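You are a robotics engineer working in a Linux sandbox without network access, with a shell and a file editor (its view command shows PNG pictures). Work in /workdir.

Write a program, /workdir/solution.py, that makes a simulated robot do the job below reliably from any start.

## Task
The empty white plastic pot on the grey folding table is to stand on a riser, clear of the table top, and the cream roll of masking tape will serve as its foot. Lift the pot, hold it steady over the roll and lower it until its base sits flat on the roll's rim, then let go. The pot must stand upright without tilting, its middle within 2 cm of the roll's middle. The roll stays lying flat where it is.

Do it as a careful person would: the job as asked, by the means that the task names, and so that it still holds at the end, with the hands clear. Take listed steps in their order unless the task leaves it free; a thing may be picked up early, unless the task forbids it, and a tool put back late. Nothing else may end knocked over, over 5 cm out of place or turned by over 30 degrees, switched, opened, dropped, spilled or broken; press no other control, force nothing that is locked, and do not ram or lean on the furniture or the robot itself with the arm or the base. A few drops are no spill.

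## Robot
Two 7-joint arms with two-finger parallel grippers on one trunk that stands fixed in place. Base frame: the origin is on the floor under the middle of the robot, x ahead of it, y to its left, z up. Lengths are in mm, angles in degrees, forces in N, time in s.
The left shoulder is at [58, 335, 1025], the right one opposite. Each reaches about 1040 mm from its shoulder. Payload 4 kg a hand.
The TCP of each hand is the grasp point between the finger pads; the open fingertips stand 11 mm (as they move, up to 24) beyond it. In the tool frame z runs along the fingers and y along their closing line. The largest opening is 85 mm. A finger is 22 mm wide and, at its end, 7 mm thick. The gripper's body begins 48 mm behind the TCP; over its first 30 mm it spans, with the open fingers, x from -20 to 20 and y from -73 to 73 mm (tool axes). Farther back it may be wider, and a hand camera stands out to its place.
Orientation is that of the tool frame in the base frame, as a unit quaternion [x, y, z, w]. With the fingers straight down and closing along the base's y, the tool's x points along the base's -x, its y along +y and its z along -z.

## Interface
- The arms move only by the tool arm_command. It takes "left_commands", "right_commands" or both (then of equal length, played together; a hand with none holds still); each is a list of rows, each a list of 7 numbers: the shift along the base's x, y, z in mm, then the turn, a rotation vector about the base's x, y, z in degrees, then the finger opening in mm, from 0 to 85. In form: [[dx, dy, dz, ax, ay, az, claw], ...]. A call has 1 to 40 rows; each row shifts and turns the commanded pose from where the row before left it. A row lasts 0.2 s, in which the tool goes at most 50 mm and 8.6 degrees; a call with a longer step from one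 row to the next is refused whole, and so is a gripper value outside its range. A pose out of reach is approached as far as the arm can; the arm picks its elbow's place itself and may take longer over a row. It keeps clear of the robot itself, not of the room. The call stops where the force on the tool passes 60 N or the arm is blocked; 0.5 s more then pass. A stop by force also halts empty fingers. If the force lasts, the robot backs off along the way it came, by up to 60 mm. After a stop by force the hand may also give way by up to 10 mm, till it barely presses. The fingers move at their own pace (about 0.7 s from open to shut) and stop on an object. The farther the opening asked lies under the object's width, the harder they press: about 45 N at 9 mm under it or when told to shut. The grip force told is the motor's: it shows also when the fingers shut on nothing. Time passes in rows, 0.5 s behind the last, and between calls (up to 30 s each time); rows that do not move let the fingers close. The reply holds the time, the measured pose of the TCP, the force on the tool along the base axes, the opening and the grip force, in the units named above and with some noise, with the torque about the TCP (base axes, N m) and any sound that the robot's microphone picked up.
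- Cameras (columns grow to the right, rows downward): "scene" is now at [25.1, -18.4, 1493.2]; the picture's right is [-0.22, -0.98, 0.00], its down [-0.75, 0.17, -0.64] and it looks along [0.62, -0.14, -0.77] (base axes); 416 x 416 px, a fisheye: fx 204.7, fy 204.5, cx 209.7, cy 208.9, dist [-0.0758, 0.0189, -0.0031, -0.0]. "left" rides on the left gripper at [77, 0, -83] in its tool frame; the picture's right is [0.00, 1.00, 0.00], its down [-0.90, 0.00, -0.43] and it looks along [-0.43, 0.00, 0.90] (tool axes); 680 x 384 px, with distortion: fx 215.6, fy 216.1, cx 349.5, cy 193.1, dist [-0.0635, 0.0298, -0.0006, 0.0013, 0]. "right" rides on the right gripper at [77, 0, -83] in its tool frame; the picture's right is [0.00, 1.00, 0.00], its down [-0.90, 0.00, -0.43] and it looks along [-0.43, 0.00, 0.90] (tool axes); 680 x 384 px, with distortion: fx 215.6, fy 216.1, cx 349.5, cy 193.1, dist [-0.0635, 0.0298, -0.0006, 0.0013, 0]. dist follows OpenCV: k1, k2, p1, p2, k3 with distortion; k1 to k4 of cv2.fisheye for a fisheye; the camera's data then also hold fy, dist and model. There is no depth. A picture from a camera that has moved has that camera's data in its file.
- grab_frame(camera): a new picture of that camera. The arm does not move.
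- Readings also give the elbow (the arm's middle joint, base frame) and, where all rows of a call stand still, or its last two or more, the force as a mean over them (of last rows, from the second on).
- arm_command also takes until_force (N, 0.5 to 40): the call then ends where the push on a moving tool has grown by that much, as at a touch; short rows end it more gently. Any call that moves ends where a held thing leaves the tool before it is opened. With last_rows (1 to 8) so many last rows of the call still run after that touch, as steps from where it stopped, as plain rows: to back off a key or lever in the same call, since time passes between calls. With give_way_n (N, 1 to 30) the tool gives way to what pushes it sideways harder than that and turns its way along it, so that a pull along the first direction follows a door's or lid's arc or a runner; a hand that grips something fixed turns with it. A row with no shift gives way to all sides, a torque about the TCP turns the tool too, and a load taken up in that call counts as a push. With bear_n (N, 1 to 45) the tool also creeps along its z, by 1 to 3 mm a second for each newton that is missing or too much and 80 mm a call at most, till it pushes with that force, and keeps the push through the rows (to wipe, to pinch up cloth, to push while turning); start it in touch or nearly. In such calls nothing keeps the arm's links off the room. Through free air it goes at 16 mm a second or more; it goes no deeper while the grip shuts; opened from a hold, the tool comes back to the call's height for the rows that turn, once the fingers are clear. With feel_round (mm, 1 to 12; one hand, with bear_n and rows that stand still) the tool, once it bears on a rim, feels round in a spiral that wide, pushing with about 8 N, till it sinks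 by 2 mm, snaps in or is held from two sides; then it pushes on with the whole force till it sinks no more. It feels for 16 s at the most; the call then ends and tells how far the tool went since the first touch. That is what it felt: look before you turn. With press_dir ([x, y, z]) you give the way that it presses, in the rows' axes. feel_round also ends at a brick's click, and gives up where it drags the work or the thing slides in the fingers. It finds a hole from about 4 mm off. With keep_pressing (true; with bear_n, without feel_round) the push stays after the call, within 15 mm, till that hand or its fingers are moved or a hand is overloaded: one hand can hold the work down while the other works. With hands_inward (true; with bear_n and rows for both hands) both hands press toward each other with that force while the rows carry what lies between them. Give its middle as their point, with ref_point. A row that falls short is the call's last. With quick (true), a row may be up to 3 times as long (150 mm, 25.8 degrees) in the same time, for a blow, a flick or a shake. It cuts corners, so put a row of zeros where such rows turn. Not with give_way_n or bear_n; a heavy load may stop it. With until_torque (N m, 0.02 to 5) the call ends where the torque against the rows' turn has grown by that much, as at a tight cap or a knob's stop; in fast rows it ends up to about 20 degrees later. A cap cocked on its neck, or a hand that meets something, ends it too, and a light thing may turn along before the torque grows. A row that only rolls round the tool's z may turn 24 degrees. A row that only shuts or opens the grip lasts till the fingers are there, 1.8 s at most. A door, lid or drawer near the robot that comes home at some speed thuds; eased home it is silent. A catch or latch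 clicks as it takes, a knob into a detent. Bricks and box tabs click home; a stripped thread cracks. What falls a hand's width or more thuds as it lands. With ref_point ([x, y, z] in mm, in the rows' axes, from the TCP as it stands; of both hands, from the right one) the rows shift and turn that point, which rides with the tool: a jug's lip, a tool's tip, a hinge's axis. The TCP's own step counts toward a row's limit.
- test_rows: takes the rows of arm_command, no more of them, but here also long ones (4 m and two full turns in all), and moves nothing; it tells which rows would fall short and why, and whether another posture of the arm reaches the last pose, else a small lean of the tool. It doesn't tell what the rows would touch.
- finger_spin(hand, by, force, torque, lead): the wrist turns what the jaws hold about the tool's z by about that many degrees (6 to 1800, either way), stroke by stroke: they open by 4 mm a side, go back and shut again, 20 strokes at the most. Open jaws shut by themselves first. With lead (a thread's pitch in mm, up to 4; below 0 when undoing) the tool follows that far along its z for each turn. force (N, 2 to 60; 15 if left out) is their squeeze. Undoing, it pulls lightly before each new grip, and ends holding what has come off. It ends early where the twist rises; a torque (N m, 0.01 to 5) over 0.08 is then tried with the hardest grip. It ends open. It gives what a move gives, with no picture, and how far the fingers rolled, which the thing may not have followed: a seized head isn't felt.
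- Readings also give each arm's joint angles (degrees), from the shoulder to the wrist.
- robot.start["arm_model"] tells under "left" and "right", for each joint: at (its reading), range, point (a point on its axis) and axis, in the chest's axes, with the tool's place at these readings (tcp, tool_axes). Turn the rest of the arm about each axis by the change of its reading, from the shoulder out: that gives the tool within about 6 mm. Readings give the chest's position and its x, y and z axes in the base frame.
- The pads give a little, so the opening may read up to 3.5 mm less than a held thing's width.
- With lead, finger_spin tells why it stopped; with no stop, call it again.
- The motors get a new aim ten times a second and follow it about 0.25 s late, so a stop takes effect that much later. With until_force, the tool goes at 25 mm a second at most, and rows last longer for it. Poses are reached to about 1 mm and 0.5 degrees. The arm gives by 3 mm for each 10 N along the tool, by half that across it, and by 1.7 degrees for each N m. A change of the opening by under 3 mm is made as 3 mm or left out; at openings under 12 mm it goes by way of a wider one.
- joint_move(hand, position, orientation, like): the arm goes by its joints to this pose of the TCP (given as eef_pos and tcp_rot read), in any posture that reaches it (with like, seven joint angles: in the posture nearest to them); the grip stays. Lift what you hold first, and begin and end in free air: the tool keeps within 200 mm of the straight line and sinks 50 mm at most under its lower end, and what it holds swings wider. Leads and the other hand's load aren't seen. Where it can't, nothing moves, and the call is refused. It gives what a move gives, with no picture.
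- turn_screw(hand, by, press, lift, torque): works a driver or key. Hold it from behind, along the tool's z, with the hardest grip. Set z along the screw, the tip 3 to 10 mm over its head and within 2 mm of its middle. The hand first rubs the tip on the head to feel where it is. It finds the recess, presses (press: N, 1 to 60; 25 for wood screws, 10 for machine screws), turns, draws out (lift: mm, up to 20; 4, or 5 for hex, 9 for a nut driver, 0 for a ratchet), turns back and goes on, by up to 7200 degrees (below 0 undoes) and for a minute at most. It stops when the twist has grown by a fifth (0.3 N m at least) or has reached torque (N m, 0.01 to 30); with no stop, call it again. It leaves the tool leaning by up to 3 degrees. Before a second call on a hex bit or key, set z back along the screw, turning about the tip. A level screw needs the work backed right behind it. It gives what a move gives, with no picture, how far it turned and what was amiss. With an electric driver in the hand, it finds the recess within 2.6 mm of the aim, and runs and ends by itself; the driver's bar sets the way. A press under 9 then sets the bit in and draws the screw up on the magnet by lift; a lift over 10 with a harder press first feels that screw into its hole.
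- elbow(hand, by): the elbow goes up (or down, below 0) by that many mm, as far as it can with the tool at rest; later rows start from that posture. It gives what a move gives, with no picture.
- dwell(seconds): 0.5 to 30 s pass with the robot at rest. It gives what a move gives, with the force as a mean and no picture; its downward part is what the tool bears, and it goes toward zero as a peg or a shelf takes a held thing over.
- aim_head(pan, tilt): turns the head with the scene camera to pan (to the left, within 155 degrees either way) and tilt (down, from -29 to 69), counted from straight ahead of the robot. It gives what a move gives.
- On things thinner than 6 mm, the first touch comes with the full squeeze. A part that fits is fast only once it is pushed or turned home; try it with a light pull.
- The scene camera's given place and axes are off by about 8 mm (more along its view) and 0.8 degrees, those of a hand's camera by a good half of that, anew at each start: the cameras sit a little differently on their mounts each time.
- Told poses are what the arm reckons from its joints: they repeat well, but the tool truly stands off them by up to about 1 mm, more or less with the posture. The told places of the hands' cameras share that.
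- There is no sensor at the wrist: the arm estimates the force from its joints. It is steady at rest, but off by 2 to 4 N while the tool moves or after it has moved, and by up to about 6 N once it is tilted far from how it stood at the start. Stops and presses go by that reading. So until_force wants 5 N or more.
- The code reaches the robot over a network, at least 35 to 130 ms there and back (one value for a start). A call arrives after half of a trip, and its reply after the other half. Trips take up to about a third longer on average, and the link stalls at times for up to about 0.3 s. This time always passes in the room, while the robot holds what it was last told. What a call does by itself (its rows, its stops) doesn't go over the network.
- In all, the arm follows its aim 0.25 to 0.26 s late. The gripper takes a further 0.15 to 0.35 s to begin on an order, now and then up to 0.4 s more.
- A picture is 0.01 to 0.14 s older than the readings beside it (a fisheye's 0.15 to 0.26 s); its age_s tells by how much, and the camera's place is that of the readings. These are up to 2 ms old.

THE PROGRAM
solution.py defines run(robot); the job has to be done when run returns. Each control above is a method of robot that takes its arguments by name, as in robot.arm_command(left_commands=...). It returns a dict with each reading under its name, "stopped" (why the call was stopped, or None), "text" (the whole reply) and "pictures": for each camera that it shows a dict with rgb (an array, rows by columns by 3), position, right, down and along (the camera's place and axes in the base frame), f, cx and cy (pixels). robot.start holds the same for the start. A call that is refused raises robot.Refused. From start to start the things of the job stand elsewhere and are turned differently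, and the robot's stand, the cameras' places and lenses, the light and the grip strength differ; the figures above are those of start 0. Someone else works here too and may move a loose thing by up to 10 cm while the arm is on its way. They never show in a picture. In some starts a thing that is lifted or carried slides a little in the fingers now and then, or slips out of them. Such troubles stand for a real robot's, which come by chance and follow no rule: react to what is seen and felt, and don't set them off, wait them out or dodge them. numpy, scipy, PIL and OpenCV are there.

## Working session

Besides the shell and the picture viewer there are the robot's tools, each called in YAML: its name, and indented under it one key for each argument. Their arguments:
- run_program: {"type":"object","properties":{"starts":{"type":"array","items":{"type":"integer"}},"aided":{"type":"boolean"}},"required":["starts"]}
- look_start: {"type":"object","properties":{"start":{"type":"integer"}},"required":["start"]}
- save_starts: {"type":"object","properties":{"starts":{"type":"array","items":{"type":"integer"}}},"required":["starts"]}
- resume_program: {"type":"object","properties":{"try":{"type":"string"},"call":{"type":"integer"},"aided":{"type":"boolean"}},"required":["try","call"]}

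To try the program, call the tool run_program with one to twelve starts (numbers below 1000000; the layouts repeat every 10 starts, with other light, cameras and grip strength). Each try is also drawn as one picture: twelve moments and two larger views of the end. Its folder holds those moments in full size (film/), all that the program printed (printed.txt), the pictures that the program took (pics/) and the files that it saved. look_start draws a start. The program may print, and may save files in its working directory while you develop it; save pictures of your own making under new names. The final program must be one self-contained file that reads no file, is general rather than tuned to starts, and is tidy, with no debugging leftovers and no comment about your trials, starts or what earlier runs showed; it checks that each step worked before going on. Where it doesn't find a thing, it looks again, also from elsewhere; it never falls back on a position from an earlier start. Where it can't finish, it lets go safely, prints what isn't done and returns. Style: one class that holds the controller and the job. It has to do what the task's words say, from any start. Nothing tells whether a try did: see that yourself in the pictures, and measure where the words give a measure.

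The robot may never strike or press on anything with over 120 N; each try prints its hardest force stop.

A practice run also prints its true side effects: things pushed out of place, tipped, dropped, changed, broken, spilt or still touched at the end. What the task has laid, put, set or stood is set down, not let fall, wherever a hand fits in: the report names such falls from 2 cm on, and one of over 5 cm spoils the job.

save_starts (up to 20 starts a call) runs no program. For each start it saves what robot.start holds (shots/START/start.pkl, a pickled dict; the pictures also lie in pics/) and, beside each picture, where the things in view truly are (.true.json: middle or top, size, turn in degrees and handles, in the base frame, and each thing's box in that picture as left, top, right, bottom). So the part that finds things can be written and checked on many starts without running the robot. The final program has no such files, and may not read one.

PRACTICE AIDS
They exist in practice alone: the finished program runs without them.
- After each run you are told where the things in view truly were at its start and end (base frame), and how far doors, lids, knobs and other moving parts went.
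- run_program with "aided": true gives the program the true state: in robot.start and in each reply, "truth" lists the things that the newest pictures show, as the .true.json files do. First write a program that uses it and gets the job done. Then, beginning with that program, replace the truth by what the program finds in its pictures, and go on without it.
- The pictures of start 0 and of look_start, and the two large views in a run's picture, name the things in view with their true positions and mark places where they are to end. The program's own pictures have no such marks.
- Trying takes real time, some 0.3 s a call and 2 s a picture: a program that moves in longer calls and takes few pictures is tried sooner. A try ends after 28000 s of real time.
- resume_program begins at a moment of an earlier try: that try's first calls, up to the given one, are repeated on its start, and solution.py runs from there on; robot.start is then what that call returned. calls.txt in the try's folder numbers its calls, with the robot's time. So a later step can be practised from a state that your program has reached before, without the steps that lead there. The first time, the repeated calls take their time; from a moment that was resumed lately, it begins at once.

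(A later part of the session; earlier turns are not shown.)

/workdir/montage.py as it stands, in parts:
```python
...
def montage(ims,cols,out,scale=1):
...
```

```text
MOVE astride left [591.8  63.1 825.1] -> [591.4, 63.6, 825.1] None [0.6, -1.1, -1.7] 40.6 0.0 []
MOVE grip left [591.8  63.1 825.1] -> [592.1, 63.6, 826.4] None [1.1, 0.4, -0.5] 2.7 18.0 []
   TRUTH grip 14.1 [([637.0, 35.0, 791.0], 1, 130.0), ([599.0, -103.0, 759.0], 0, -81.0)]
MOVE lift left [592.1  63.6 901.4] -> [591.7, 63.3, 900.4] None [-0.3, -0.7, -2.6] 2.7 18.1 []
   TRUTH lift 15.8 [([636.0, 35.0, 862.0], 1, 130.0), ([599.0, -103.0, 759.0], 0, -81.0)]
MOVE over left [554.7 -74.7 900.4] -> [554.8, -74.1, 899.6] None [2.1, -0.1, -3.1] 2.7 18.0 []
   TRUTH over 18.2 [([600.0, -102.0, 862.0], 1, 131.0), ([599.0, -103.0, 759.0], 0, -81.0)]
   TRUTH over 18.2 [([600.0, -102.0, 861.0], 1, 131.0), ([599.0, -103.0, 759.0], 0, -81.0)]
   TRUTH over 18.2 [([600.0, -102.0, 862.0], 1, 131.0), ([599.0, -103.0, 759.0], 0, -81.0)]
MOVE down left [554.8 -74.1 854.6] -> [555.1, -74.1, 877.0] stopped in row 10 (left hand): the force on the tool changed by as much as was asked; the commanded pose now lies on the row's line, as far along as the tool got [0.3, 1.2, -2.0] 2.7 17.7 []
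   TRUTH down 21.0 [([600.0, -102.0, 839.0], 1, 131.0), ([599.0, -103.0, 759.0], 0, -81.0)]
MOVE open left [555.1 -74.1 877. ] -> [555.1, -74.2, 877.1] None [0.6, 0.8, -1.9] 30.0 0.0 []
   TRUTH open 22.5 [([600.0, -103.0, 838.0], 0, 130.0), ([599.0, -103.0, 759.0], 0, -81.0)]
MOVE up left [547.3 -70.1 976.6] -> [547.5, -70.3, 976.7] None [-1.0, -1.5, -0.8] 30.0 0.1 []

start 27: the program ran to its end; ended at 23 s after 27 calls; force stops 0; side effects: none; picture: runs/003_start27/film.png
truly, at the start (base frame, mm): mixing pot middle [693.0, 71.0, 790.0], turned 135.0 degrees; masking tape roll middle [528.0, -26.0, 759.0], turned -179.0 degrees; organizer latch middle [545.0, -262.0, 794.0], turned to -0.0 degrees (shut 0.0, open 70.0); abrasive disc middle [449.0, -173.0, 766.0], turned 135.0 degrees; abrasive disc carton middle [431.0, -198.0, 750.0], turned -135.0 degrees; corner bracket middle [640.0, -301.0, 759.0], turned 149.0 degrees; wire nut middle [583.0, -357.0, 751.0], turned -177.0 degrees; organizer lid middle [716.0, -332.0, 799.0], turned to -0.0 degrees (shut 0.0, open 110.0); corner bracket middle [682.0, -258.0, 759.0], turned 164.0 degrees; screw organizer middle [716.0, -334.0, 766.0], turned -135.0 degrees; driver bit middle [781.0, -159.0, 742.0], turned 135.0 degrees
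truly, at the end (base frame, mm): mixing pot middle [528.0, -26.0, 838.0], turned 135.0 degrees; masking tape roll middle [528.0, -26.0, 759.0], turned -179.0 degrees; abrasive disc middle [449.0, -173.0, 766.0], turned 135.0 degrees; organizer latch middle [545.0, -262.0, 794.0], turned to -0.0 degrees (shut 0.0, open 70.0); abrasive disc carton middle [431.0, -198.0, 750.0], turned -135.0 degrees; wire nut middle [583.0, -357.0, 751.0], turned -177.0 degrees; corner bracket middle [640.0, -301.0, 759.0], turned 149.0 degrees; corner bracket middle [682.0, -258.0, 759.0], turned 164.0 degrees; organizer lid middle [716.0, -332.0, 799.0], turned to -0.0 degrees (shut 0.0, open 110.0); screw organizer middle [716.0, -334.0, 766.0], turned -135.0 degrees; driver bit middle [739.0, -201.0, 742.0], turned 135.0 degrees; driver bit middle [781.0, -159.0, 742.0], turned 135.0 degrees; wire nut middle [696.0, -470.0, 751.0], turned 140.0 degrees
truly, parts that move: organizer latch turns from 0 (shut) to 70 (open) degrees: -0 at the start, -0 to -0 on the way, -0 at the end; organizer lid turns from 0 (shut) to 110 (open) degrees: -0 at the start, -0 to -0 on the way, -0 at the end
   TRUTH start 0.0 [([693.0, 71.0, 790.0], 0, 135.0), ([528.0, -26.0, 759.0], 0, -179.0)]
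MOVE observer right [ 438.4 -226.7  943.8] -> [438.3, -226.4, 944.6] None [0.1, -0.3, -1.2] 85.2 0.0 []
MOVE hover left [633.1  95.9 934.7] -> [633.0, 95.8, 934.2] None [-1.6, 1.8, 0.5] 50.4 0.1 []
MOVE near left [637.1  94.2 884.8] -> [636.7, 94.4, 885.4] None [0.9, 0.4, 0.3] 40.4 0.0 []
MOVE astride left [642.   92.2 825.1] -> [642.2, 92.3, 824.7] None [-0.9, -0.7, 1.2] 40.4 0.0 []
MOVE grip left [642.   92.2 825.1] -> [642.3, 91.9, 825.8] None [-1.0, -0.6, -0.3] 2.8 29.1 []
   TRUTH grip 11.7 [([689.0, 72.0, 791.0], 1, 135.0), ([528.0, -26.0, 759.0], 0, -179.0)]
   TRUTH grip 11.7 [([690.0, 72.0, 791.0], 1, 135.0), ([528.0, -26.0, 759.0], 0, -179.0)]
MOVE lift left [642.3  91.9 900.8] -> [641.4, 91.4, 900.9] None [-0.2, 2.1, -0.6] 2.8 19.1 []
   TRUTH lift 13.4 [([689.0, 72.0, 862.0], 1, 135.0), ([528.0, -26.0, 759.0], 0, -179.0)]
   TRUTH lift 13.4 [([690.0, 72.0, 862.0], 1, 135.0), ([528.0, -26.0, 759.0], 0, -179.0)]
MOVE over left [479.4  -6.6 900.9] -> [480.2, -5.6, 900.9] None [1.4, 1.5, 0.8] 2.8 29.6 []
   TRUTH over 16.3 [([528.0, -26.0, 862.0], 1, 135.0), ([528.0, -26.0, 759.0], 0, -179.0)]
   TRUTH over 16.3 [([528.0, -27.0, 862.0], 1, 135.0), ([528.0, -26.0, 759.0], 0, -179.0)]
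MOVE down left [480.2  -5.6 855.9] -> [479.7, -6.3, 877.3] stopped in row 10 (left hand): the force on the tool changed by as much as was asked; the commanded pose now lies on the row's line, as far along as the tool got [-0.2, 0.1, 0.4] 2.8 29.3 []
   TRUTH down 19.2 [([528.0, -26.0, 839.0], 1, 135.0), ([528.0, -26.0, 759.0], 0, -179.0)]
MOVE open left [479.7  -6.3 877.3] -> [479.8, -6.5, 877.5] None [-0.4, 1.7, -0.2] 30.0 0.1 []
   TRUTH open 20.6 [([528.0, -26.0, 838.0], 0, 135.0), ([528.0, -26.0, 759.0], 0, -179.0)]
MOVE up left [471.7  -3.  976.9] -> [471.9, -3.3, 976.7] None [0.6, 0.4, 0.1] 30.0 0.1 []

start 28: the program ran to its end; ended at 25 s after 33 calls; force stops 0; side effects: none; picture: runs/003_start28/film.png
truly, at the start (base frame, mm): mixing pot middle [728.0, 106.0, 790.0], turned 135.0 degrees; masking tape roll middle [598.0, -8.0, 759.0], turned -61.0 degrees; abrasive disc middle [484.0, -138.0, 766.0], turned 135.0 degrees; organizer latch middle [580.0, -227.0, 794.0], turned to -0.0 degrees (shut 0.0, open 70.0); abrasive disc carton middle [467.0, -163.0, 750.0], turned -135.0 degrees; wire nut middle [619.0, -322.0, 751.0], turned -177.0 degrees; corner bracket middle [675.0, -265.0, 759.0], turned 149.0 degrees; organizer lid middle [751.0, -297.0, 799.0], turned to -0.0 degrees (shut 0.0, open 110.0); corner bracket middle [718.0, -223.0, 759.0], turned 164.0 degrees
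truly, at the end (base frame, mm): mixing pot middle [599.0, -8.0, 838.0], turned 144.0 degrees; masking tape roll middle [598.0, -8.0, 759.0], turned -61.0 degrees; organizer latch middle [580.0, -227.0, 794.0], turned to -0.0 degrees (shut 0.0, open 70.0); abrasive disc middle [484.0, -138.0, 766.0], turned 135.0 degrees; abrasive disc carton middle [467.0, -163.0, 750.0], turned -135.0 degrees; wire nut middle [619.0, -322.0, 751.0], turned -177.0 degrees; corner bracket middle [675.0, -265.0, 759.0], turned 149.0 degrees; corner bracket middle [718.0, -223.0, 759.0], turned 164.0 degrees; organizer lid middle [751.0, -297.0, 799.0], turned to -0.0 degrees (shut 0.0, open 110.0); screw organizer middle [751.0, -298.0, 766.0], turned -135.0 degrees; driver bit middle [774.0, -166.0, 742.0], turned 135.0 degrees; wire nut middle [732.0, -435.0, 751.0], turned 140.0 degrees; driver bit middle [816.0, -123.0, 742.0], turned 135.0 degrees; corner bracket middle [788.0, -378.0, 759.0], turned 142.0 degrees; driver bit middle [887.0, -279.0, 742.0], turned 135.0 degrees
truly, parts that move: organizer latch turns from 0 (shut) to 70 (open) degrees: -0 at the start, -0 to -0 on the way, -0 at the end; organizer lid turns from 0 (shut) to 110 (open) degrees: -0 at the start, -0 to -0 on the way, -0 at the end
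   TRUTH start 0.0 [([728.0, 106.0, 790.0], 0, 135.0), ([598.0, -8.0, 759.0], 0, -61.0)]
MOVE observer right [ 508.4 -208.7  943.8] -> [509.1, -209.2, 943.7] None [1.3, -0.6, 0.1] 85.0 0.0 []
MOVE hover left [666.6 127.  934.7] -> [665.8, 126.7, 933.9] None [0.7, 0.4, 0.5] 50.3 0.1 []
MOVE near left [670.8 125.6 884.8] -> [671.0, 125.7, 884.5] None [2.1, -0.2, 1.6] 40.6 0.1 []
   TRUTH near 6.4 [([735.0, 134.0, 790.0], 0, 136.0), ([598.0, -8.0, 759.0], 0, -61.0)]
   TRUTH near 6.4 [([742.0, 162.0, 790.0], 0, 137.0), ([598.0, -8.0, 759.0], 0, -61.0)]
MOVE hover left [679.1 177.9 934.7] -> [679.4, 178.6, 936.0] None [-0.1, -0.4, -0.5] 50.3 0.1 []
   TRUTH hover 7.5 [([743.0, 168.0, 790.0], 0, 137.0), ([598.0, -8.0, 759.0], 0, -61.0)]
MOVE hover left [680.  183.4 934.7] -> [680.1, 183.0, 934.2] None [-0.3, -0.7, -0.4] 50.3 0.1 []
MOVE near left [684.2 182.3 884.8] -> [684.1, 182.2, 885.0] None [0.8, -0.1, 1.0] 40.6 0.1 []
MOVE astride left [689.3 181.1 825.1] -> [688.6, 181.6, 825.0] None [1.1, 0.3, 1.1] 40.6 0.1 []
MOVE grip left [689.3 181.1 825.1] -> [689.6, 180.1, 825.7] None [1.1, 0.8, 2.1] 2.7 14.5 []
   TRUTH grip 14.1 [([741.0, 174.0, 791.0], 1, 143.0), ([598.0, -8.0, 759.0], 0, -61.0)]
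MOVE lift left [689.6 180.1 900.7] -> [689.4, 180.4, 900.9] None [1.3, -0.2, -0.4] 2.7 14.8 []
   TRUTH lift 15.7 [([741.0, 175.0, 866.0], 1, 144.0), ([598.0, -8.0, 759.0], 0, -61.0)]
MOVE over left [546.4  -2.6 900.9] -> [547.3, -1.7, 899.9] None [-0.8, 2.0, -0.5] 2.7 15.4 []
   TRUTH over 18.9 [([599.0, -8.0, 866.0], 1, 144.0), ([598.0, -8.0, 759.0], 0, -61.0)]
   TRUTH over 18.9 [([599.0, -8.0, 865.0], 1, 144.0), ([598.0, -8.0, 759.0], 0, -61.0)]
MOVE down left [547.3  -1.7 854.9] -> [547.2, -2.0, 873.3] stopped in row 11 (left hand): the force on the tool changed by as much as was asked; the commanded pose now lies on the row's line, as far along as the tool got [1.0, 0.6, 1.8] 2.7 15.0 []
   TRUTH down 21.8 [([599.0, -8.0, 839.0], 1, 144.0), ([598.0, -8.0, 759.0], 0, -61.0)]
MOVE open left [547.2  -2.  873.3] -> [547.2, -2.1, 873.3] None [1.1, 0.6, 1.4] 30.0 0.1 []
   TRUTH open 23.2 [([599.0, -8.0, 838.0], 0, 144.0), ([598.0, -8.0, 759.0], 0, -61.0)]
MOVE up left [5.387e+02 1.000e-01 9.729e+02] -> [538.7, 0.0, 973.2] None [0.2, -0.4, -0.8] 30.0 0.1 []

start 29: the program ran to its end; ended at 26 s after 33 calls; force stops 0; side effects: none; picture: runs/003_start29/film.png
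truly, at the start (base frame, mm): mixing pot middle [728.0, 35.0, 790.0], turned 135.0 degrees; masking tape roll middle [619.0, -101.0, 759.0], turned 47.0 degrees; organizer latch middle [580.0, -297.0, 794.0], turned to -0.0 degrees (shut 0.0, open 70.0); abrasive disc middle [484.0, -209.0, 766.0], turned 135.0 degrees; abrasive disc carton middle [467.0, -233.0, 750.0], turned -135.0 degrees; wire nut middle [619.0, -392.0, 751.0], turned -177.0 degrees; corner bracket middle [675.0, -336.0, 759.0], turned 149.0 degrees; organizer lid middle [751.0, -368.0, 799.0], turned to -0.0 degrees (shut 0.0, open 110.0); corner bracket middle [718.0, -293.0, 759.0], turned 164.0 degrees; screw organizer middle [751.0, -369.0, 766.0], turned -135.0 degrees
truly, at the end (base frame, mm): mixing pot middle [620.0, -102.0, 838.0], turned 138.0 degrees; masking tape roll middle [619.0, -101.0, 759.0], turned 47.0 degrees; organizer latch middle [580.0, -297.0, 794.0], turned to -0.0 degrees (shut 0.0, open 70.0); abrasive disc middle [484.0, -209.0, 766.0], turned 135.0 degrees; abrasive disc carton middle [467.0, -233.0, 750.0], turned -135.0 degrees; wire nut middle [619.0, -392.0, 751.0], turned -177.0 degrees; corner bracket middle [675.0, -336.0, 759.0], turned 149.0 degrees; organizer lid middle [751.0, -368.0, 799.0], turned to -0.0 degrees (shut 0.0, open 110.0); corner bracket middle [718.0, -293.0, 759.0], turned 164.0 degrees; screw organizer middle [751.0, -369.0, 766.0], turned -135.0 degrees; driver bit middle [774.0, -237.0, 742.0], turned 135.0 degrees; wire nut middle [732.0, -506.0, 751.0], turned 140.0 degrees; driver bit middle [816.0, -194.0, 742.0], turned 135.0 degrees; driver bit middle [887.0, -350.0, 742.0], turned 135.0 degrees; driver bit middle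 [929.0, -307.0, 742.0], turned 135.0 degrees
truly, parts that move: organizer latch turns from 0 (shut) to 70 (open) degrees: -0 at the start, -0 to -0 on the way, -0 at the end; organizer lid turns from 0 (shut) to 110 (open) degrees: -0 at the start, -0 to -0 on the way, -0 at the end
   TRUTH start 0.0 [([728.0, 35.0, 790.0], 0, 135.0), ([619.0, -101.0, 759.0], 0, 47.0)]
MOVE observer right [ 529.4 -301.7  943.8] -> [529.7, -301.6, 943.9] None [-2.4, -0.8, 1.1] 85.1 0.0 []
MOVE hover left [668.8  61.5 934.7] -> [668.9, 61.6, 934.9] None [-1.4, 0.3, 0.1] 50.5 0.0 []
MOVE near left [672.8  59.7 884.8] -> [672.9, 60.2, 885.7] None [-0.1, -0.1, 2.2] 40.3 0.1 []
   TRUTH near 6.2 [([723.0, 95.0, 790.0], 0, 137.0), ([619.0, -101.0, 759.0], 0, 47.0)]
   TRUTH near 6.2 [([723.0, 97.0, 790.0], 0, 137.0), ([619.0, -101.0, 759.0], 0, 47.0)]
MOVE hover left [661.9 118.9 934.7] -> [661.7, 117.8, 932.9] None [0.9, 0.9, 1.2] 50.5 0.1 []
   TRUTH hover 7.9 [([722.0, 103.0, 790.0], 0, 137.0), ([619.0, -101.0, 759.0], 0, 47.0)]
MOVE hover left [660.8 124.4 934.7] -> [661.1, 125.5, 935.2] None [-1.6, -0.7, 1.0] 50.5 0.1 []
MOVE near left [664.9 123.  884.8] -> [664.4, 122.4, 885.2] None [0.5, -0.5, 1.9] 40.3 0.0 []
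MOVE astride left [669.8 121.2 825.1] -> [669.7, 121.5, 825.3] None [0.4, 0.0, 2.7] 40.3 0.2 []
MOVE grip left [669.8 121.2 825.1] -> [669.5, 121.6, 825.1] None [-1.3, 0.1, 1.4] 2.7 29.2 []
   TRUTH grip 15.1 [([719.0, 105.0, 791.0], 1, 138.0), ([619.0, -101.0, 759.0], 0, 47.0)]
MOVE lift left [669.5 121.6 900.1] -> [669.9, 121.0, 900.1] None [-2.6, -2.0, -2.8] 2.7 28.9 []
   TRUTH lift 16.7 [([719.0, 105.0, 863.0], 1, 138.0), ([619.0, -101.0, 759.0], 0, 47.0)]
MOVE over left [569.9 -85.  900.1] -> [570.7, -84.4, 900.1] None [0.3, 0.6, -1.4] 2.7 29.6 []
   TRUTH over 19.9 [([620.0, -100.0, 863.0], 1, 138.0), ([619.0, -101.0, 759.0], 0, 47.0)]
   TRUTH over 19.9 [([620.0, -101.0, 863.0], 1, 138.0), ([619.0, -101.0, 759.0], 0, 47.0)]
   TRUTH over 19.9 [([620.0, -101.0, 864.0], 1, 138.0), ([619.0, -101.0, 759.0], 0, 47.0)]
MOVE down left [570.7 -84.4 855.1] -> [570.3, -85.9, 875.6] stopped in row 10 (left hand): the force on the tool changed by as much as was asked; the commanded pose now lies on the row's line, as far along as the tool got [-0.1, 0.8, 1.4] 2.7 29.1 []
   TRUTH down 22.7 [([620.0, -102.0, 839.0], 1, 138.0), ([619.0, -101.0, 759.0], 0, 47.0)]
MOVE open left [570.3 -85.9 875.6] -> [570.3, -85.8, 875.6] None [0.2, 0.5, 1.4] 30.0 0.1 []
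   TRUTH open 24.0 [([620.0, -102.0, 838.0], 0, 138.0), ([619.0, -101.0, 759.0], 0, 47.0)]
MOVE up left [562.1 -83.  975.2] -> [561.2, -82.8, 975.1] None [-0.4, -2.1, 0.1] 30.0 0.1 []

start 30: the program ran to its end; ended at 24 s after 31 calls; force stops 0; side effects: none; picture: runs/003_start30/film.png
truly, at the start (base frame, mm): mixing pot middle [693.0, 71.0, 790.0], turned 135.0 degrees; masking tape roll middle [526.0, -23.0, 759.0], turned 83.0 degrees; abrasive disc middle [449.0, -173.0, 766.0], turned 135.0 degrees; organizer latch middle [545.0, -262.0, 794.0], turned to -0.0 degrees (shut 0.0, open 70.0); abrasive disc carton middle [431.0, -198.0, 750.0], turned -135.0 degrees; wire nut middle [583.0, -357.0, 751.0], turned -177.0 degrees; corner bracket middle [640.0, -301.0, 759.0], turned 149.0 degrees; organizer lid middle [716.0, -332.0, 799.0], turned to -0.0 degrees (shut 0.0, open 110.0); corner bracket middle [682.0, -258.0, 759.0], turned 164.0 degrees
truly, at the end (base frame, mm): mixing pot middle [526.0, -24.0, 838.0], turned 135.0 degrees; masking tape roll middle [526.0, -23.0, 759.0], turned 83.0 degrees; abrasive disc middle [449.0, -173.0, 766.0], turned 135.0 degrees; organizer latch middle [545.0, -262.0, 794.0], turned to -0.0 degrees (shut 0.0, open 70.0); abrasive disc carton middle [431.0, -198.0, 750.0], turned -135.0 degrees; wire nut middle [583.0, -357.0, 751.0], turned -177.0 degrees; corner bracket middle [640.0, -301.0, 759.0], turned 149.0 degrees; corner bracket middle [682.0, -258.0, 759.0], turned 164.0 degrees; organizer lid middle [716.0, -332.0, 799.0], turned to -0.0 degrees (shut 0.0, open 110.0); screw organizer middle [716.0, -334.0, 766.0], turned -135.0 degrees; driver bit middle [739.0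, -201.0, 742.0], turned 135.0 degrees; driver bit middle [781.0, -159.0, 742.0], turned 135.0 degrees; wire nut middle [696.0, -470.0, 751.0], turned 140.0 degrees
truly, parts that move: organizer latch turns from 0 (shut) to 70 (open) degrees: -0 at the start, -0 to -0 on the way, -0 at the end; organizer lid turns from 0 (shut) to 110 (open) degrees: -0 at the start, -0 to -0 on the way, -0 at the end
   TRUTH start 0.0 [([693.0, 71.0, 790.0], 0, 135.0), ([526.0, -23.0, 759.0], 0, 83.0)]
MOVE observer right [ 436.4 -223.7  943.8] -> [436.1, -223.9, 944.4] None [0.5, 0.6, 0.5] 85.2 0.0 []
MOVE hover left [633.1  95.9 934.7] -> [633.2, 96.6, 935.2] None [1.2, 0.6, -1.1] 50.5 0.1 []
MOVE near left [637.1  94.2 884.8] -> [636.4, 93.7, 884.7] None [-0.9, -1.3, 0.3] 40.5 0.0 []
   TRUTH near 6.7 [([741.0, 53.0, 790.0], 0, 135.0), ([526.0, -23.0, 759.0], 0, 83.0)]
MOVE hover left [681.1  77.7 934.7] -> [680.5, 77.1, 934.9] None [-0.3, 0.1, -1.2] 50.5 0.0 []
MOVE near left [685.1  76.1 884.8] -> [685.5, 76.2, 884.2] None [-0.3, -0.8, 1.0] 40.5 0.0 []
MOVE astride left [689.9  74.1 825.1] -> [690.6, 74.1, 825.7] None [0.5, -0.6, 0.0] 40.5 0.0 []
MOVE grip left [689.9  74.1 825.1] -> [690.0, 73.9, 825.6] None [-0.8, -0.3, 0.0] 2.8 15.3 []
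   TRUTH grip 13.1 [([737.0, 54.0, 791.0], 1, 135.0), ([526.0, -23.0, 759.0], 0, 83.0)]
MOVE lift left [690.   73.9 900.6] -> [689.2, 74.2, 900.0] None [-0.5, -0.9, -0.5] 2.8 14.7 []
   TRUTH lift 14.7 [([737.0, 55.0, 866.0], 1, 135.0), ([526.0, -23.0, 759.0], 0, 83.0)]
MOVE over left [478.2  -3.8 900. ] -> [478.8, -3.5, 900.4] None [1.8, -1.4, -0.8] 2.8 14.8 []
   TRUTH over 17.8 [([526.0, -23.0, 866.0], 1, 135.0), ([526.0, -23.0, 759.0], 0, 83.0)]
MOVE down left [478.8  -3.5 855.4] -> [478.3, -4.0, 873.4] stopped in row 11 (left hand): the force on the tool changed by as much as was asked; the commanded pose now lies on the row's line, as far along as the tool got [0.1, 0.0, 0.3] 2.8 15.2 []
   TRUTH down 20.6 [([526.0, -23.0, 839.0], 1, 136.0), ([526.0, -23.0, 759.0], 0, 83.0)]
MOVE open left [478.3  -4.  873.4] -> [479.0, -4.2, 873.7] None [1.0, -0.5, -0.9] 30.0 0.1 []
   TRUTH open 22.0 [([526.0, -24.0, 838.0], 0, 135.0), ([526.0, -23.0, 759.0], 0, 83.0)]
MOVE up left [ 4.702e+02 -7.000e-01  9.730e+02] -> [469.9, -0.3, 973.5] None [1.2, 0.1, -0.5] 30.0 0.0 []

start 31: the program ran to its end; ended at 23 s after 27 calls; force stops 0; side effects: none; picture: runs/003_start31/film.png
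truly, at the start (base frame, mm): mixing pot middle [693.0, 0.0, 790.0], turned 135.0 degrees; masking tape roll middle [583.0, -166.0, 759.0], turned 26.0 degrees; organizer latch middle [545.0, -333.0, 794.0], turned to -0.0 degrees (shut 0.0, open 70.0); organizer lid middle [716.0, -403.0, 799.0], turned to -0.0 degrees (shut 0.0, open 110.0); wire nut middle [583.0, -428.0, 751.0], turned -177.0 degrees; corner bracket middle [640.0, -371.0, 759.0], turned 149.0 degrees; corner bracket middle [682.0, -329.0, 759.0], turned 164.0 degrees; screw organizer middle [716.0, -404.0, 766.0], turned -135.0 degrees; abrasive disc middle [449.0, -244.0, 766.0], turned 135.0 degrees; wire nut middle [696.0, -541.0, 751.0], turned 140.0 degrees; abrasive disc carton middle [431.0, -269.0, 750.0], turned -135.0 degrees; wire nut middle [654.0, -583.0, 751.0], turned -179.0 degrees; corner bracket middle [753.0, -484.0, 759.0], turned 142.0 degrees; corner bracket middle [795.0, -442.0, 759.0], turned -166.0 degrees; driver bit middle [894.0, -343.0, 742.0], turned 135.0 degrees
truly, at the end (base frame, mm): mixing pot middle [584.0, -167.0, 838.0], turned 130.0 degrees; masking tape roll middle [583.0, -166.0, 759.0], turned 26.0 degrees; organizer latch middle [545.0, -333.0, 794.0], turned to -0.0 degrees (shut 0.0, open 70.0); abrasive disc middle [449.0, -244.0, 766.0], turned 135.0 degrees; wire nut middle [583.0, -428.0, 751.0], turned -177.0 degrees; abrasive disc carton middle [431.0, -269.0, 750.0], turned -135.0 degrees; corner bracket middle [640.0, -371.0, 759.0], turned 149.0 degrees; organizer lid middle [716.0, -403.0, 799.0], turned to -0.0 degrees (shut 0.0, open 110.0); corner bracket middle [682.0, -329.0, 759.0], turned 164.0 degrees; screw organizer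 middle [716.0, -404.0, 766.0], turned -135.0 degrees; wire nut middle [696.0, -541.0, 751.0], turned 140.0 degrees; driver bit middle [739.0, -272.0, 742.0], turned 135.0 degrees; driver bit middle [781.0, -229.0, 742.0], turned 135.0 degrees; corner bracket middle [795.0, -442.0, 759.0], turned -166.0 degrees; driver bit middle [852.0, -385.0, 742.0], turned 135.0 degrees; driver bit middle [894.0, -343.0, 742.0], turned 135.0 degrees
truly, parts that move: organizer latch turns from 0 (shut) to 70 (open) degrees: -0 at the start, -0 to -0 on the way, -0 at the end; organizer lid turns from 0 (shut) to 110 (open) degrees: -0 at the start, -0 to -0 on the way, -0 at the end
   TRUTH start 0.0 [([693.0, 0.0, 790.0], 0, 135.0), ([583.0, -166.0, 759.0], 0, 26.0)]
MOVE observer right [ 493.4 -366.7  943.8] -> [493.6, -366.7, 943.7] None [0.9, -0.5, 0.8] 85.2 0.1 []
MOVE hover left [635.6  30.3 934.7] -> [636.1, 30.6, 934.6] None [-0.9, -0.6, 0.5] 50.4 0.0 []
MOVE near left [639.5  28.2 884.8] -> [639.1, 28.5, 884.8] None [-0.1, -0.8, -0.7] 40.5 0.1 []
MOVE astride left [644.1  25.8 825.1] -> [644.5, 25.7, 824.0] None [0.6, 0.0, 0.5] 40.5 0.1 []
MOVE grip left [644.1  25.8 825.1] -> [643.5, 25.8, 825.8] None [0.4, -0.2, -0.5] 2.7 23.3 []
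   TRUTH grip 11.1 [([687.0, -2.0, 791.0], 1, 130.0), ([583.0, -166.0, 759.0], 0, 26.0)]
MOVE lift left [643.5  25.8 900.8] -> [643.5, 26.1, 900.8] None [0.5, 1.4, -0.7] 2.7 23.6 []
   TRUTH lift 12.7 [([687.0, -2.0, 866.0], 1, 130.0), ([583.0, -166.0, 759.0], 0, 26.0)]
   TRUTH lift 12.7 [([687.0, -1.0, 865.0], 1, 130.0), ([583.0, -166.0, 759.0], 0, 26.0)]
MOVE over left [ 539.5 -138.9  900.8] -> [539.5, -139.5, 900.7] None [0.6, 0.1, -1.2] 2.7 23.2 []
   TRUTH over 15.6 [([583.0, -167.0, 866.0], 1, 130.0), ([583.0, -166.0, 759.0], 0, 26.0)]
   TRUTH over 15.6 [([583.0, -167.0, 867.0], 1, 130.0), ([583.0, -166.0, 759.0], 0, 26.0)]
MOVE down left [ 539.5 -139.5  855.7] -> [539.7, -139.4, 873.0] stopped in row 12 (left hand): the force on the tool changed by as much as was asked; the commanded pose now lies on the row's line, as far along as the tool got [-0.1, -0.6, 0.2] 2.7 23.8 []
   TRUTH down 18.9 [([584.0, -167.0, 838.0], 1, 130.0), ([583.0, -166.0, 759.0], 0, 26.0)]
MOVE open left [ 539.7 -139.4  873. ] -> [539.9, -138.9, 871.5] None [-0.2, 0.1, 0.1] 30.0 0.0 []
   TRUTH open 20.3 [([584.0, -167.0, 838.0], 0, 130.0), ([583.0, -166.0, 759.0], 0, 26.0)]
MOVE up left [ 532.  -135.3  972.6] -> [531.5, -135.9, 972.6] None [-1.1, 0.7, -1.3] 30.0 0.0 []

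start 32: the program ran to its end; ended at 22 s after 27 calls; force stops 0; side effects: none; picture: runs/003_start32/film.png
truly, at the start (base frame, mm): mixing pot middle [658.0, 106.0, 790.0], turned 135.0 degrees; masking tape roll middle [549.0, -25.0, 759.0], turned 114.0 degrees; organizer latch middle [510.0, -227.0, 794.0], turned to -0.0 degrees (shut 0.0, open 70.0); abrasive disc middle [414.0, -138.0, 766.0], turned 135.0 degrees; abrasive disc carton middle [396.0, -163.0, 750.0], turned -135.0 degrees; wire nut middle [548.0, -322.0, 751.0], turned -177.0 degrees; corner bracket middle [605.0, -265.0, 759.0], turned 149.0 degrees; corner bracket middle [647.0, -223.0, 759.0], turned 164.0 degrees; organizer lid middle [681.0, -297.0, 799.0], turned to -0.0 degrees (shut 0.0, open 110.0); screw organizer middle [680.0, -298.0, 766.0], turned -135.0 degrees
truly, at the end (base frame, mm): mixing pot middle [548.0, -26.0, 838.0], turned 136.0 degrees; masking tape roll middle [549.0, -25.0, 759.0], turned 114.0 degrees; organizer latch middle [510.0, -227.0, 794.0], turned to -0.0 degrees (shut 0.0, open 70.0); abrasive disc middle [414.0, -138.0, 766.0], turned 135.0 degrees; abrasive disc carton middle [396.0, -163.0, 750.0], turned -135.0 degrees; wire nut middle [548.0, -322.0, 751.0], turned -177.0 degrees; corner bracket middle [605.0, -265.0, 759.0], turned 149.0 degrees; organizer lid middle [681.0, -297.0, 799.0], turned to -0.0 degrees (shut 0.0, open 110.0); corner bracket middle [647.0, -223.0, 759.0], turned 164.0 degrees; screw organizer middle [680.0, -298.0, 766.0], turned -135.0 degrees; driver bit middle [703.0, -166.0, 742.0], turned 135.0 degrees; wire nut middle [661.0, -435.0, 751.0], turned 140.0 degrees; driver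 bit middle [746.0, -123.0, 742.0], turned 135.0 degrees; driver bit middle [816.0, -279.0, 742.0], turned 135.0 degrees; driver bit middle [859.0, -237.0, 742.0], turned 135.0 degrees
truly, parts that move: organizer latch turns from 0 (shut) to 70 (open) degrees: -0 at the start, -0 to -0 on the way, -0 at the end; organizer lid turns from 0 (shut) to 110 (open) degrees: -0 at the start, -0 to -0 on the way, -0 at the end
   TRUTH start 0.0 [([658.0, 106.0, 790.0], 0, 135.0), ([549.0, -25.0, 759.0], 0, 114.0)]
MOVE observer right [ 459.4 -225.7  943.8] -> [459.1, -224.9, 944.3] None [-0.1, 1.8, 0.9] 85.0 0.1 []
MOVE hover left [597.4 129.1 934.7] -> [597.5, 128.8, 933.7] None [1.3, 0.1, 0.4] 50.3 0.1 []
MOVE near left [601.5 127.6 884.8] -> [601.3, 128.0, 885.7] None [-0.6, -0.9, 2.4] 40.6 0.0 []
MOVE astride left [606.4 125.7 825.1] -> [607.0, 124.8, 824.6] None [-0.5, -1.3, 2.4] 40.6 0.0 []
MOVE grip left [606.4 125.7 825.1] -> [605.9, 126.1, 824.5] None [-0.2, -1.5, 1.5] 2.7 31.1 []
   TRUTH grip 10.9 [([655.0, 109.0, 791.0], 1, 137.0), ([549.0, -25.0, 759.0], 0, 114.0)]
MOVE lift left [605.9 126.1 899.5] -> [606.6, 125.8, 900.8] None [0.1, -1.1, -0.5] 2.7 31.4 []
   TRUTH lift 12.6 [([656.0, 109.0, 868.0], 1, 137.0), ([549.0, -25.0, 759.0], 0, 114.0)]
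   TRUTH lift 12.6 [([656.0, 108.0, 868.0], 1, 137.0), ([549.0, -25.0, 759.0], 0, 114.0)]
MOVE over left [499.6  -7.2 900.8] -> [499.5, -7.3, 900.8] None [0.5, 0.1, 0.5] 2.7 31.1 []
   TRUTH over 15.1 [([548.0, -25.0, 868.0], 1, 137.0), ([549.0, -25.0, 759.0], 0, 114.0)]
   TRUTH over 15.1 [([548.0, -25.0, 867.0], 1, 137.0), ([549.0, -25.0, 759.0], 0, 114.0)]
MOVE down left [499.5  -7.3 855.8] -> [499.1, -8.0, 872.0] stopped in row 12 (left hand): the force on the tool changed by as much as was asked; the commanded pose now lies on the row's line, as far along as the tool got [-0.2, -0.7, 3.4] 2.7 31.0 []
   TRUTH down 18.4 [([548.0, -25.0, 838.0], 1, 137.0), ([549.0, -25.0, 759.0], 0, 114.0)]
MOVE open left [499.1  -8.  872. ] -> [498.7, -7.0, 871.3] None [1.8, -0.9, 1.7] 30.0 0.1 []
   TRUTH open 19.8 [([548.0, -26.0, 838.0], 0, 136.0), ([549.0, -25.0, 759.0], 0, 114.0)]
MOVE up left [491.   -4.9 971.6] -> [491.6, -5.2, 971.6] None [0.9, -0.8, 0.7] 30.0 0.0 []
```

```bash
cd /workdir; cat > data.py <<'E'
import pickle,glob,numpy as np,cv2
def logs(pattern='runs/003_*'):
    for d in sorted(glob.glob(pattern)):
        try: yield d.split('/')[-1],pickle.load(open(d+'/log.pkl','rb'))
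        except FileNotFoundError: pass
def bgr(p): return np.ascontiguousarray(np.asarray(p['rgb'])[...,::-1])
E
python3 -c "
from data import *; from montage import *
ims=[]
for n,L in logs():
    if n[-2:] in ('23','26','28','31'):
        g=lambda t,c:bgr([e for e in L if e['tag']==t and e['cam']==c][0]['pic'])
        ims+=[g('near','left'),g('over','left'),g('over','right')]
print([(e['tag'],e['cam']) for e in L])
montage(ims,3,'view/a.png',0.8)
"
```

```text
[('start', 'scene'), ('start', 'right'), ('start', 'left'), ('survey', 'scene'), ('survey', 'right'), ('hover', 'left'), ('near', 'left'), ('astride', 'left'), ('grip', 'left'), ('lift', 'left'), ('lift', 'right'), ('lift', 'scene'), ('over', 'left'), ('over', 'right'), ('over', 'scene'), ('down', 'left'), ('end', 'left'), ('end', 'right'), ('end', 'scene')]
```

View /workdir/view/a.png

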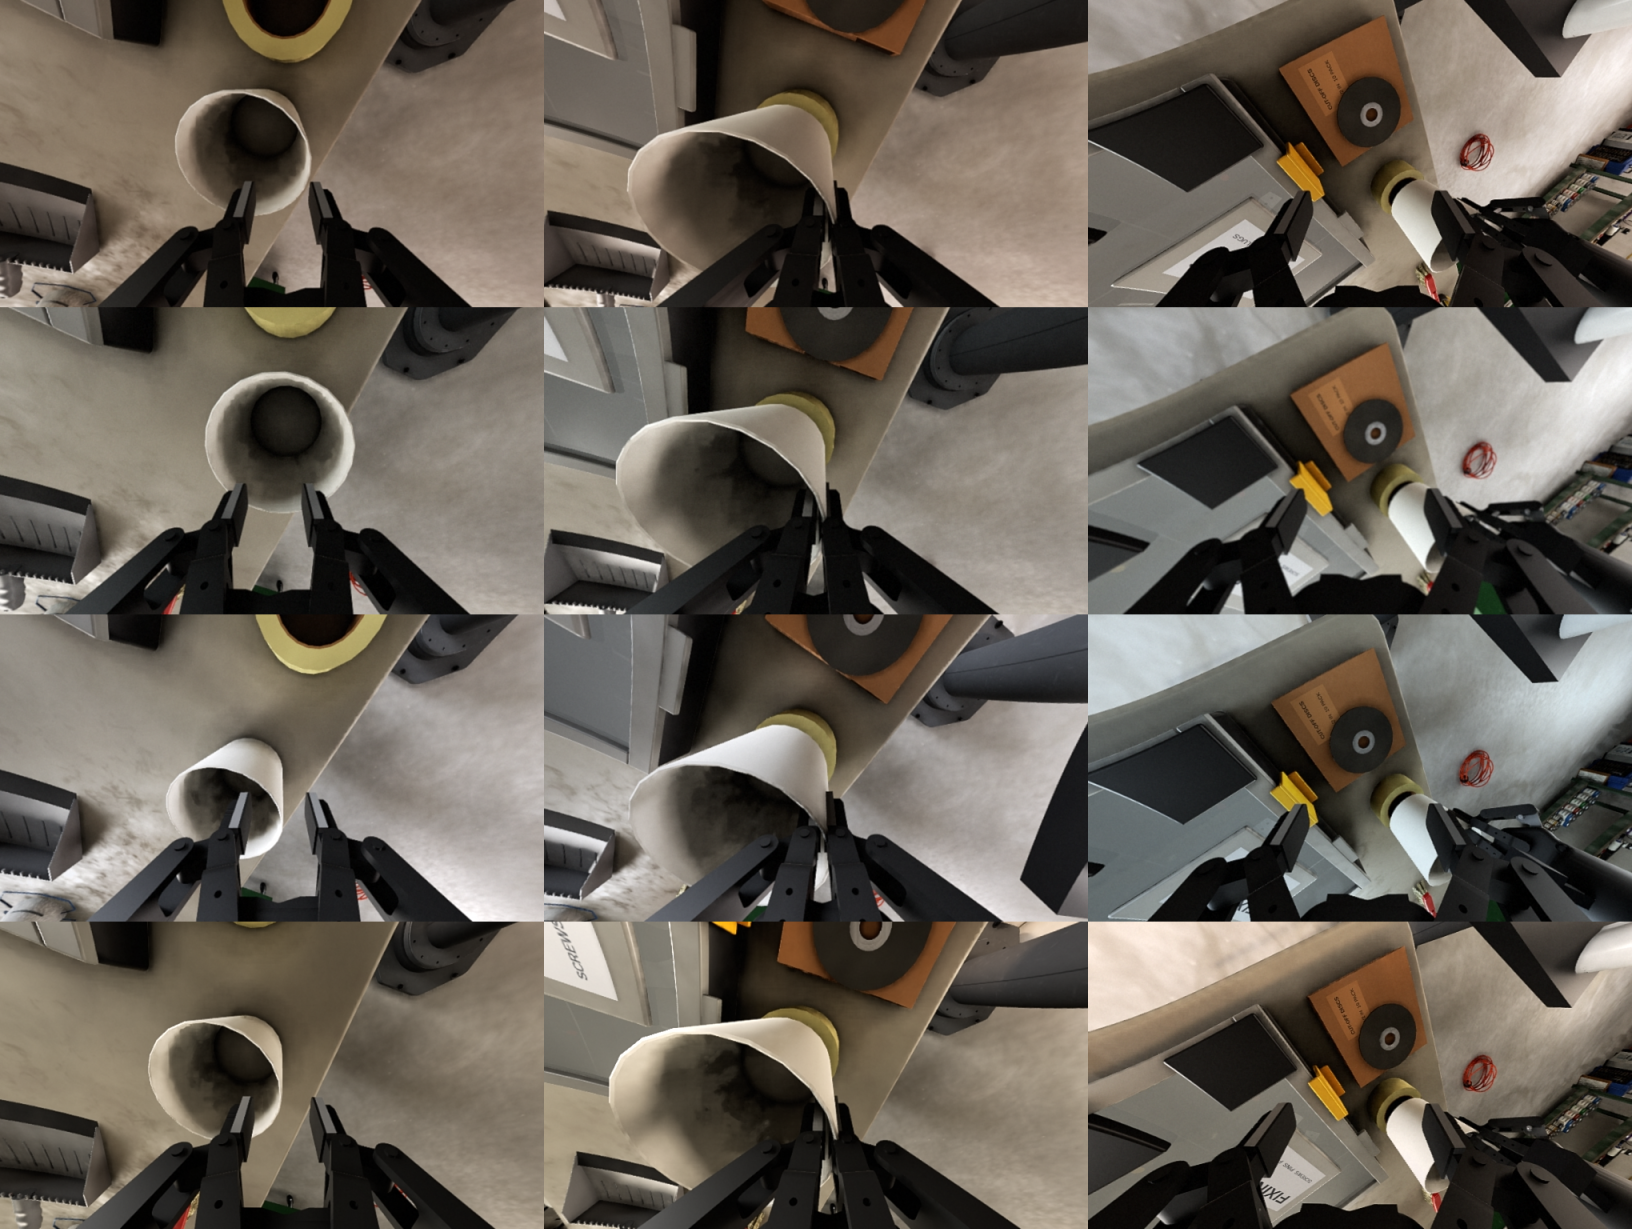

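```bash
cd /workdir; cat > vis0.py <<'E'
import numpy as np, cv2
def project(pic,P):
    d=np.asarray(P,float)-pic['position']
    x,y,z=d@pic['right'],d@pic['down'],d@pic['along']
    k=pic['dist']
    if pic['model']=='fisheye':
        r=np.hypot(x,y)+1e-9; t=np.arctan2(r,z); t2=t*t
        s=t*(1+t2*(k[0]+t2*(k[1]+t2*(k[2]+t2*k[3]))))/r
        a,b=x*s,y*s
    else:
        z=np.maximum(z,1e-3); x,y=x/z,y/z; r2=x*x+y*y
        s=1+r2*(k[0]+r2*(k[1]+r2*k[4]))
        a=x*s+2*k[2]*x*y+k[3]*(r2+2*x*x); b=y*s+k[2]*(r2+2*y*y)+2*k[3]*x*y
    return np.stack([pic['cx']+pic['f']*a,pic['cy']+pic['fy']*b],-1)
def circ(c,r,z,n=90):
    t=np.linspace(0,2*np.pi,n,endpoint=False)
    return np.stack([c[0]+r*np.cos(t),c[1]+r*np.sin(t),np.full(n,z)],-1)
E
python3 -c "
from data import *; from montage import *; from vis0 import *
ims=[]
for n,L in logs():
    if n[-2:] in ('21','22','27','32'):
        for tag,cam in (('astride','left'),('hover','left'),('survey','right')):
            e=[e for e in L if e['tag']==tag and e['cam']==cam][-1]
            p=e['pic']; S=3
            im=cv2.resize(bgr(p),None,fx=S,fy=S,interpolation=cv2.INTER_CUBIC)
            c=e['truth']['mixing pot']['centre']; r=e['truth']['masking tape roll']['centre']
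            for P in (circ(c,58,845),circ(c,48,735),circ(r,57,783),circ(r,57,735),circ(r,38,783)):
                for u in project(p,P): cv2.circle(im,tuple(np.clip(np.round((u+.5)*S-.5),-1e4,1e4).astype(int).tolist()),1,(0,0,255),-1)
            u=project(p,np.array(c if cam=='left' else r)+[0,0,20])*S
            x=int(np.clip(u[0]-300,0,680*S-600)); y=int(np.clip(u[1]-230,0,384*S-420))
            ims.append(im[y:y+420,x:x+600])
montage(ims,3,'view/a.png',0.9)
"
```

```text
(no output)
```

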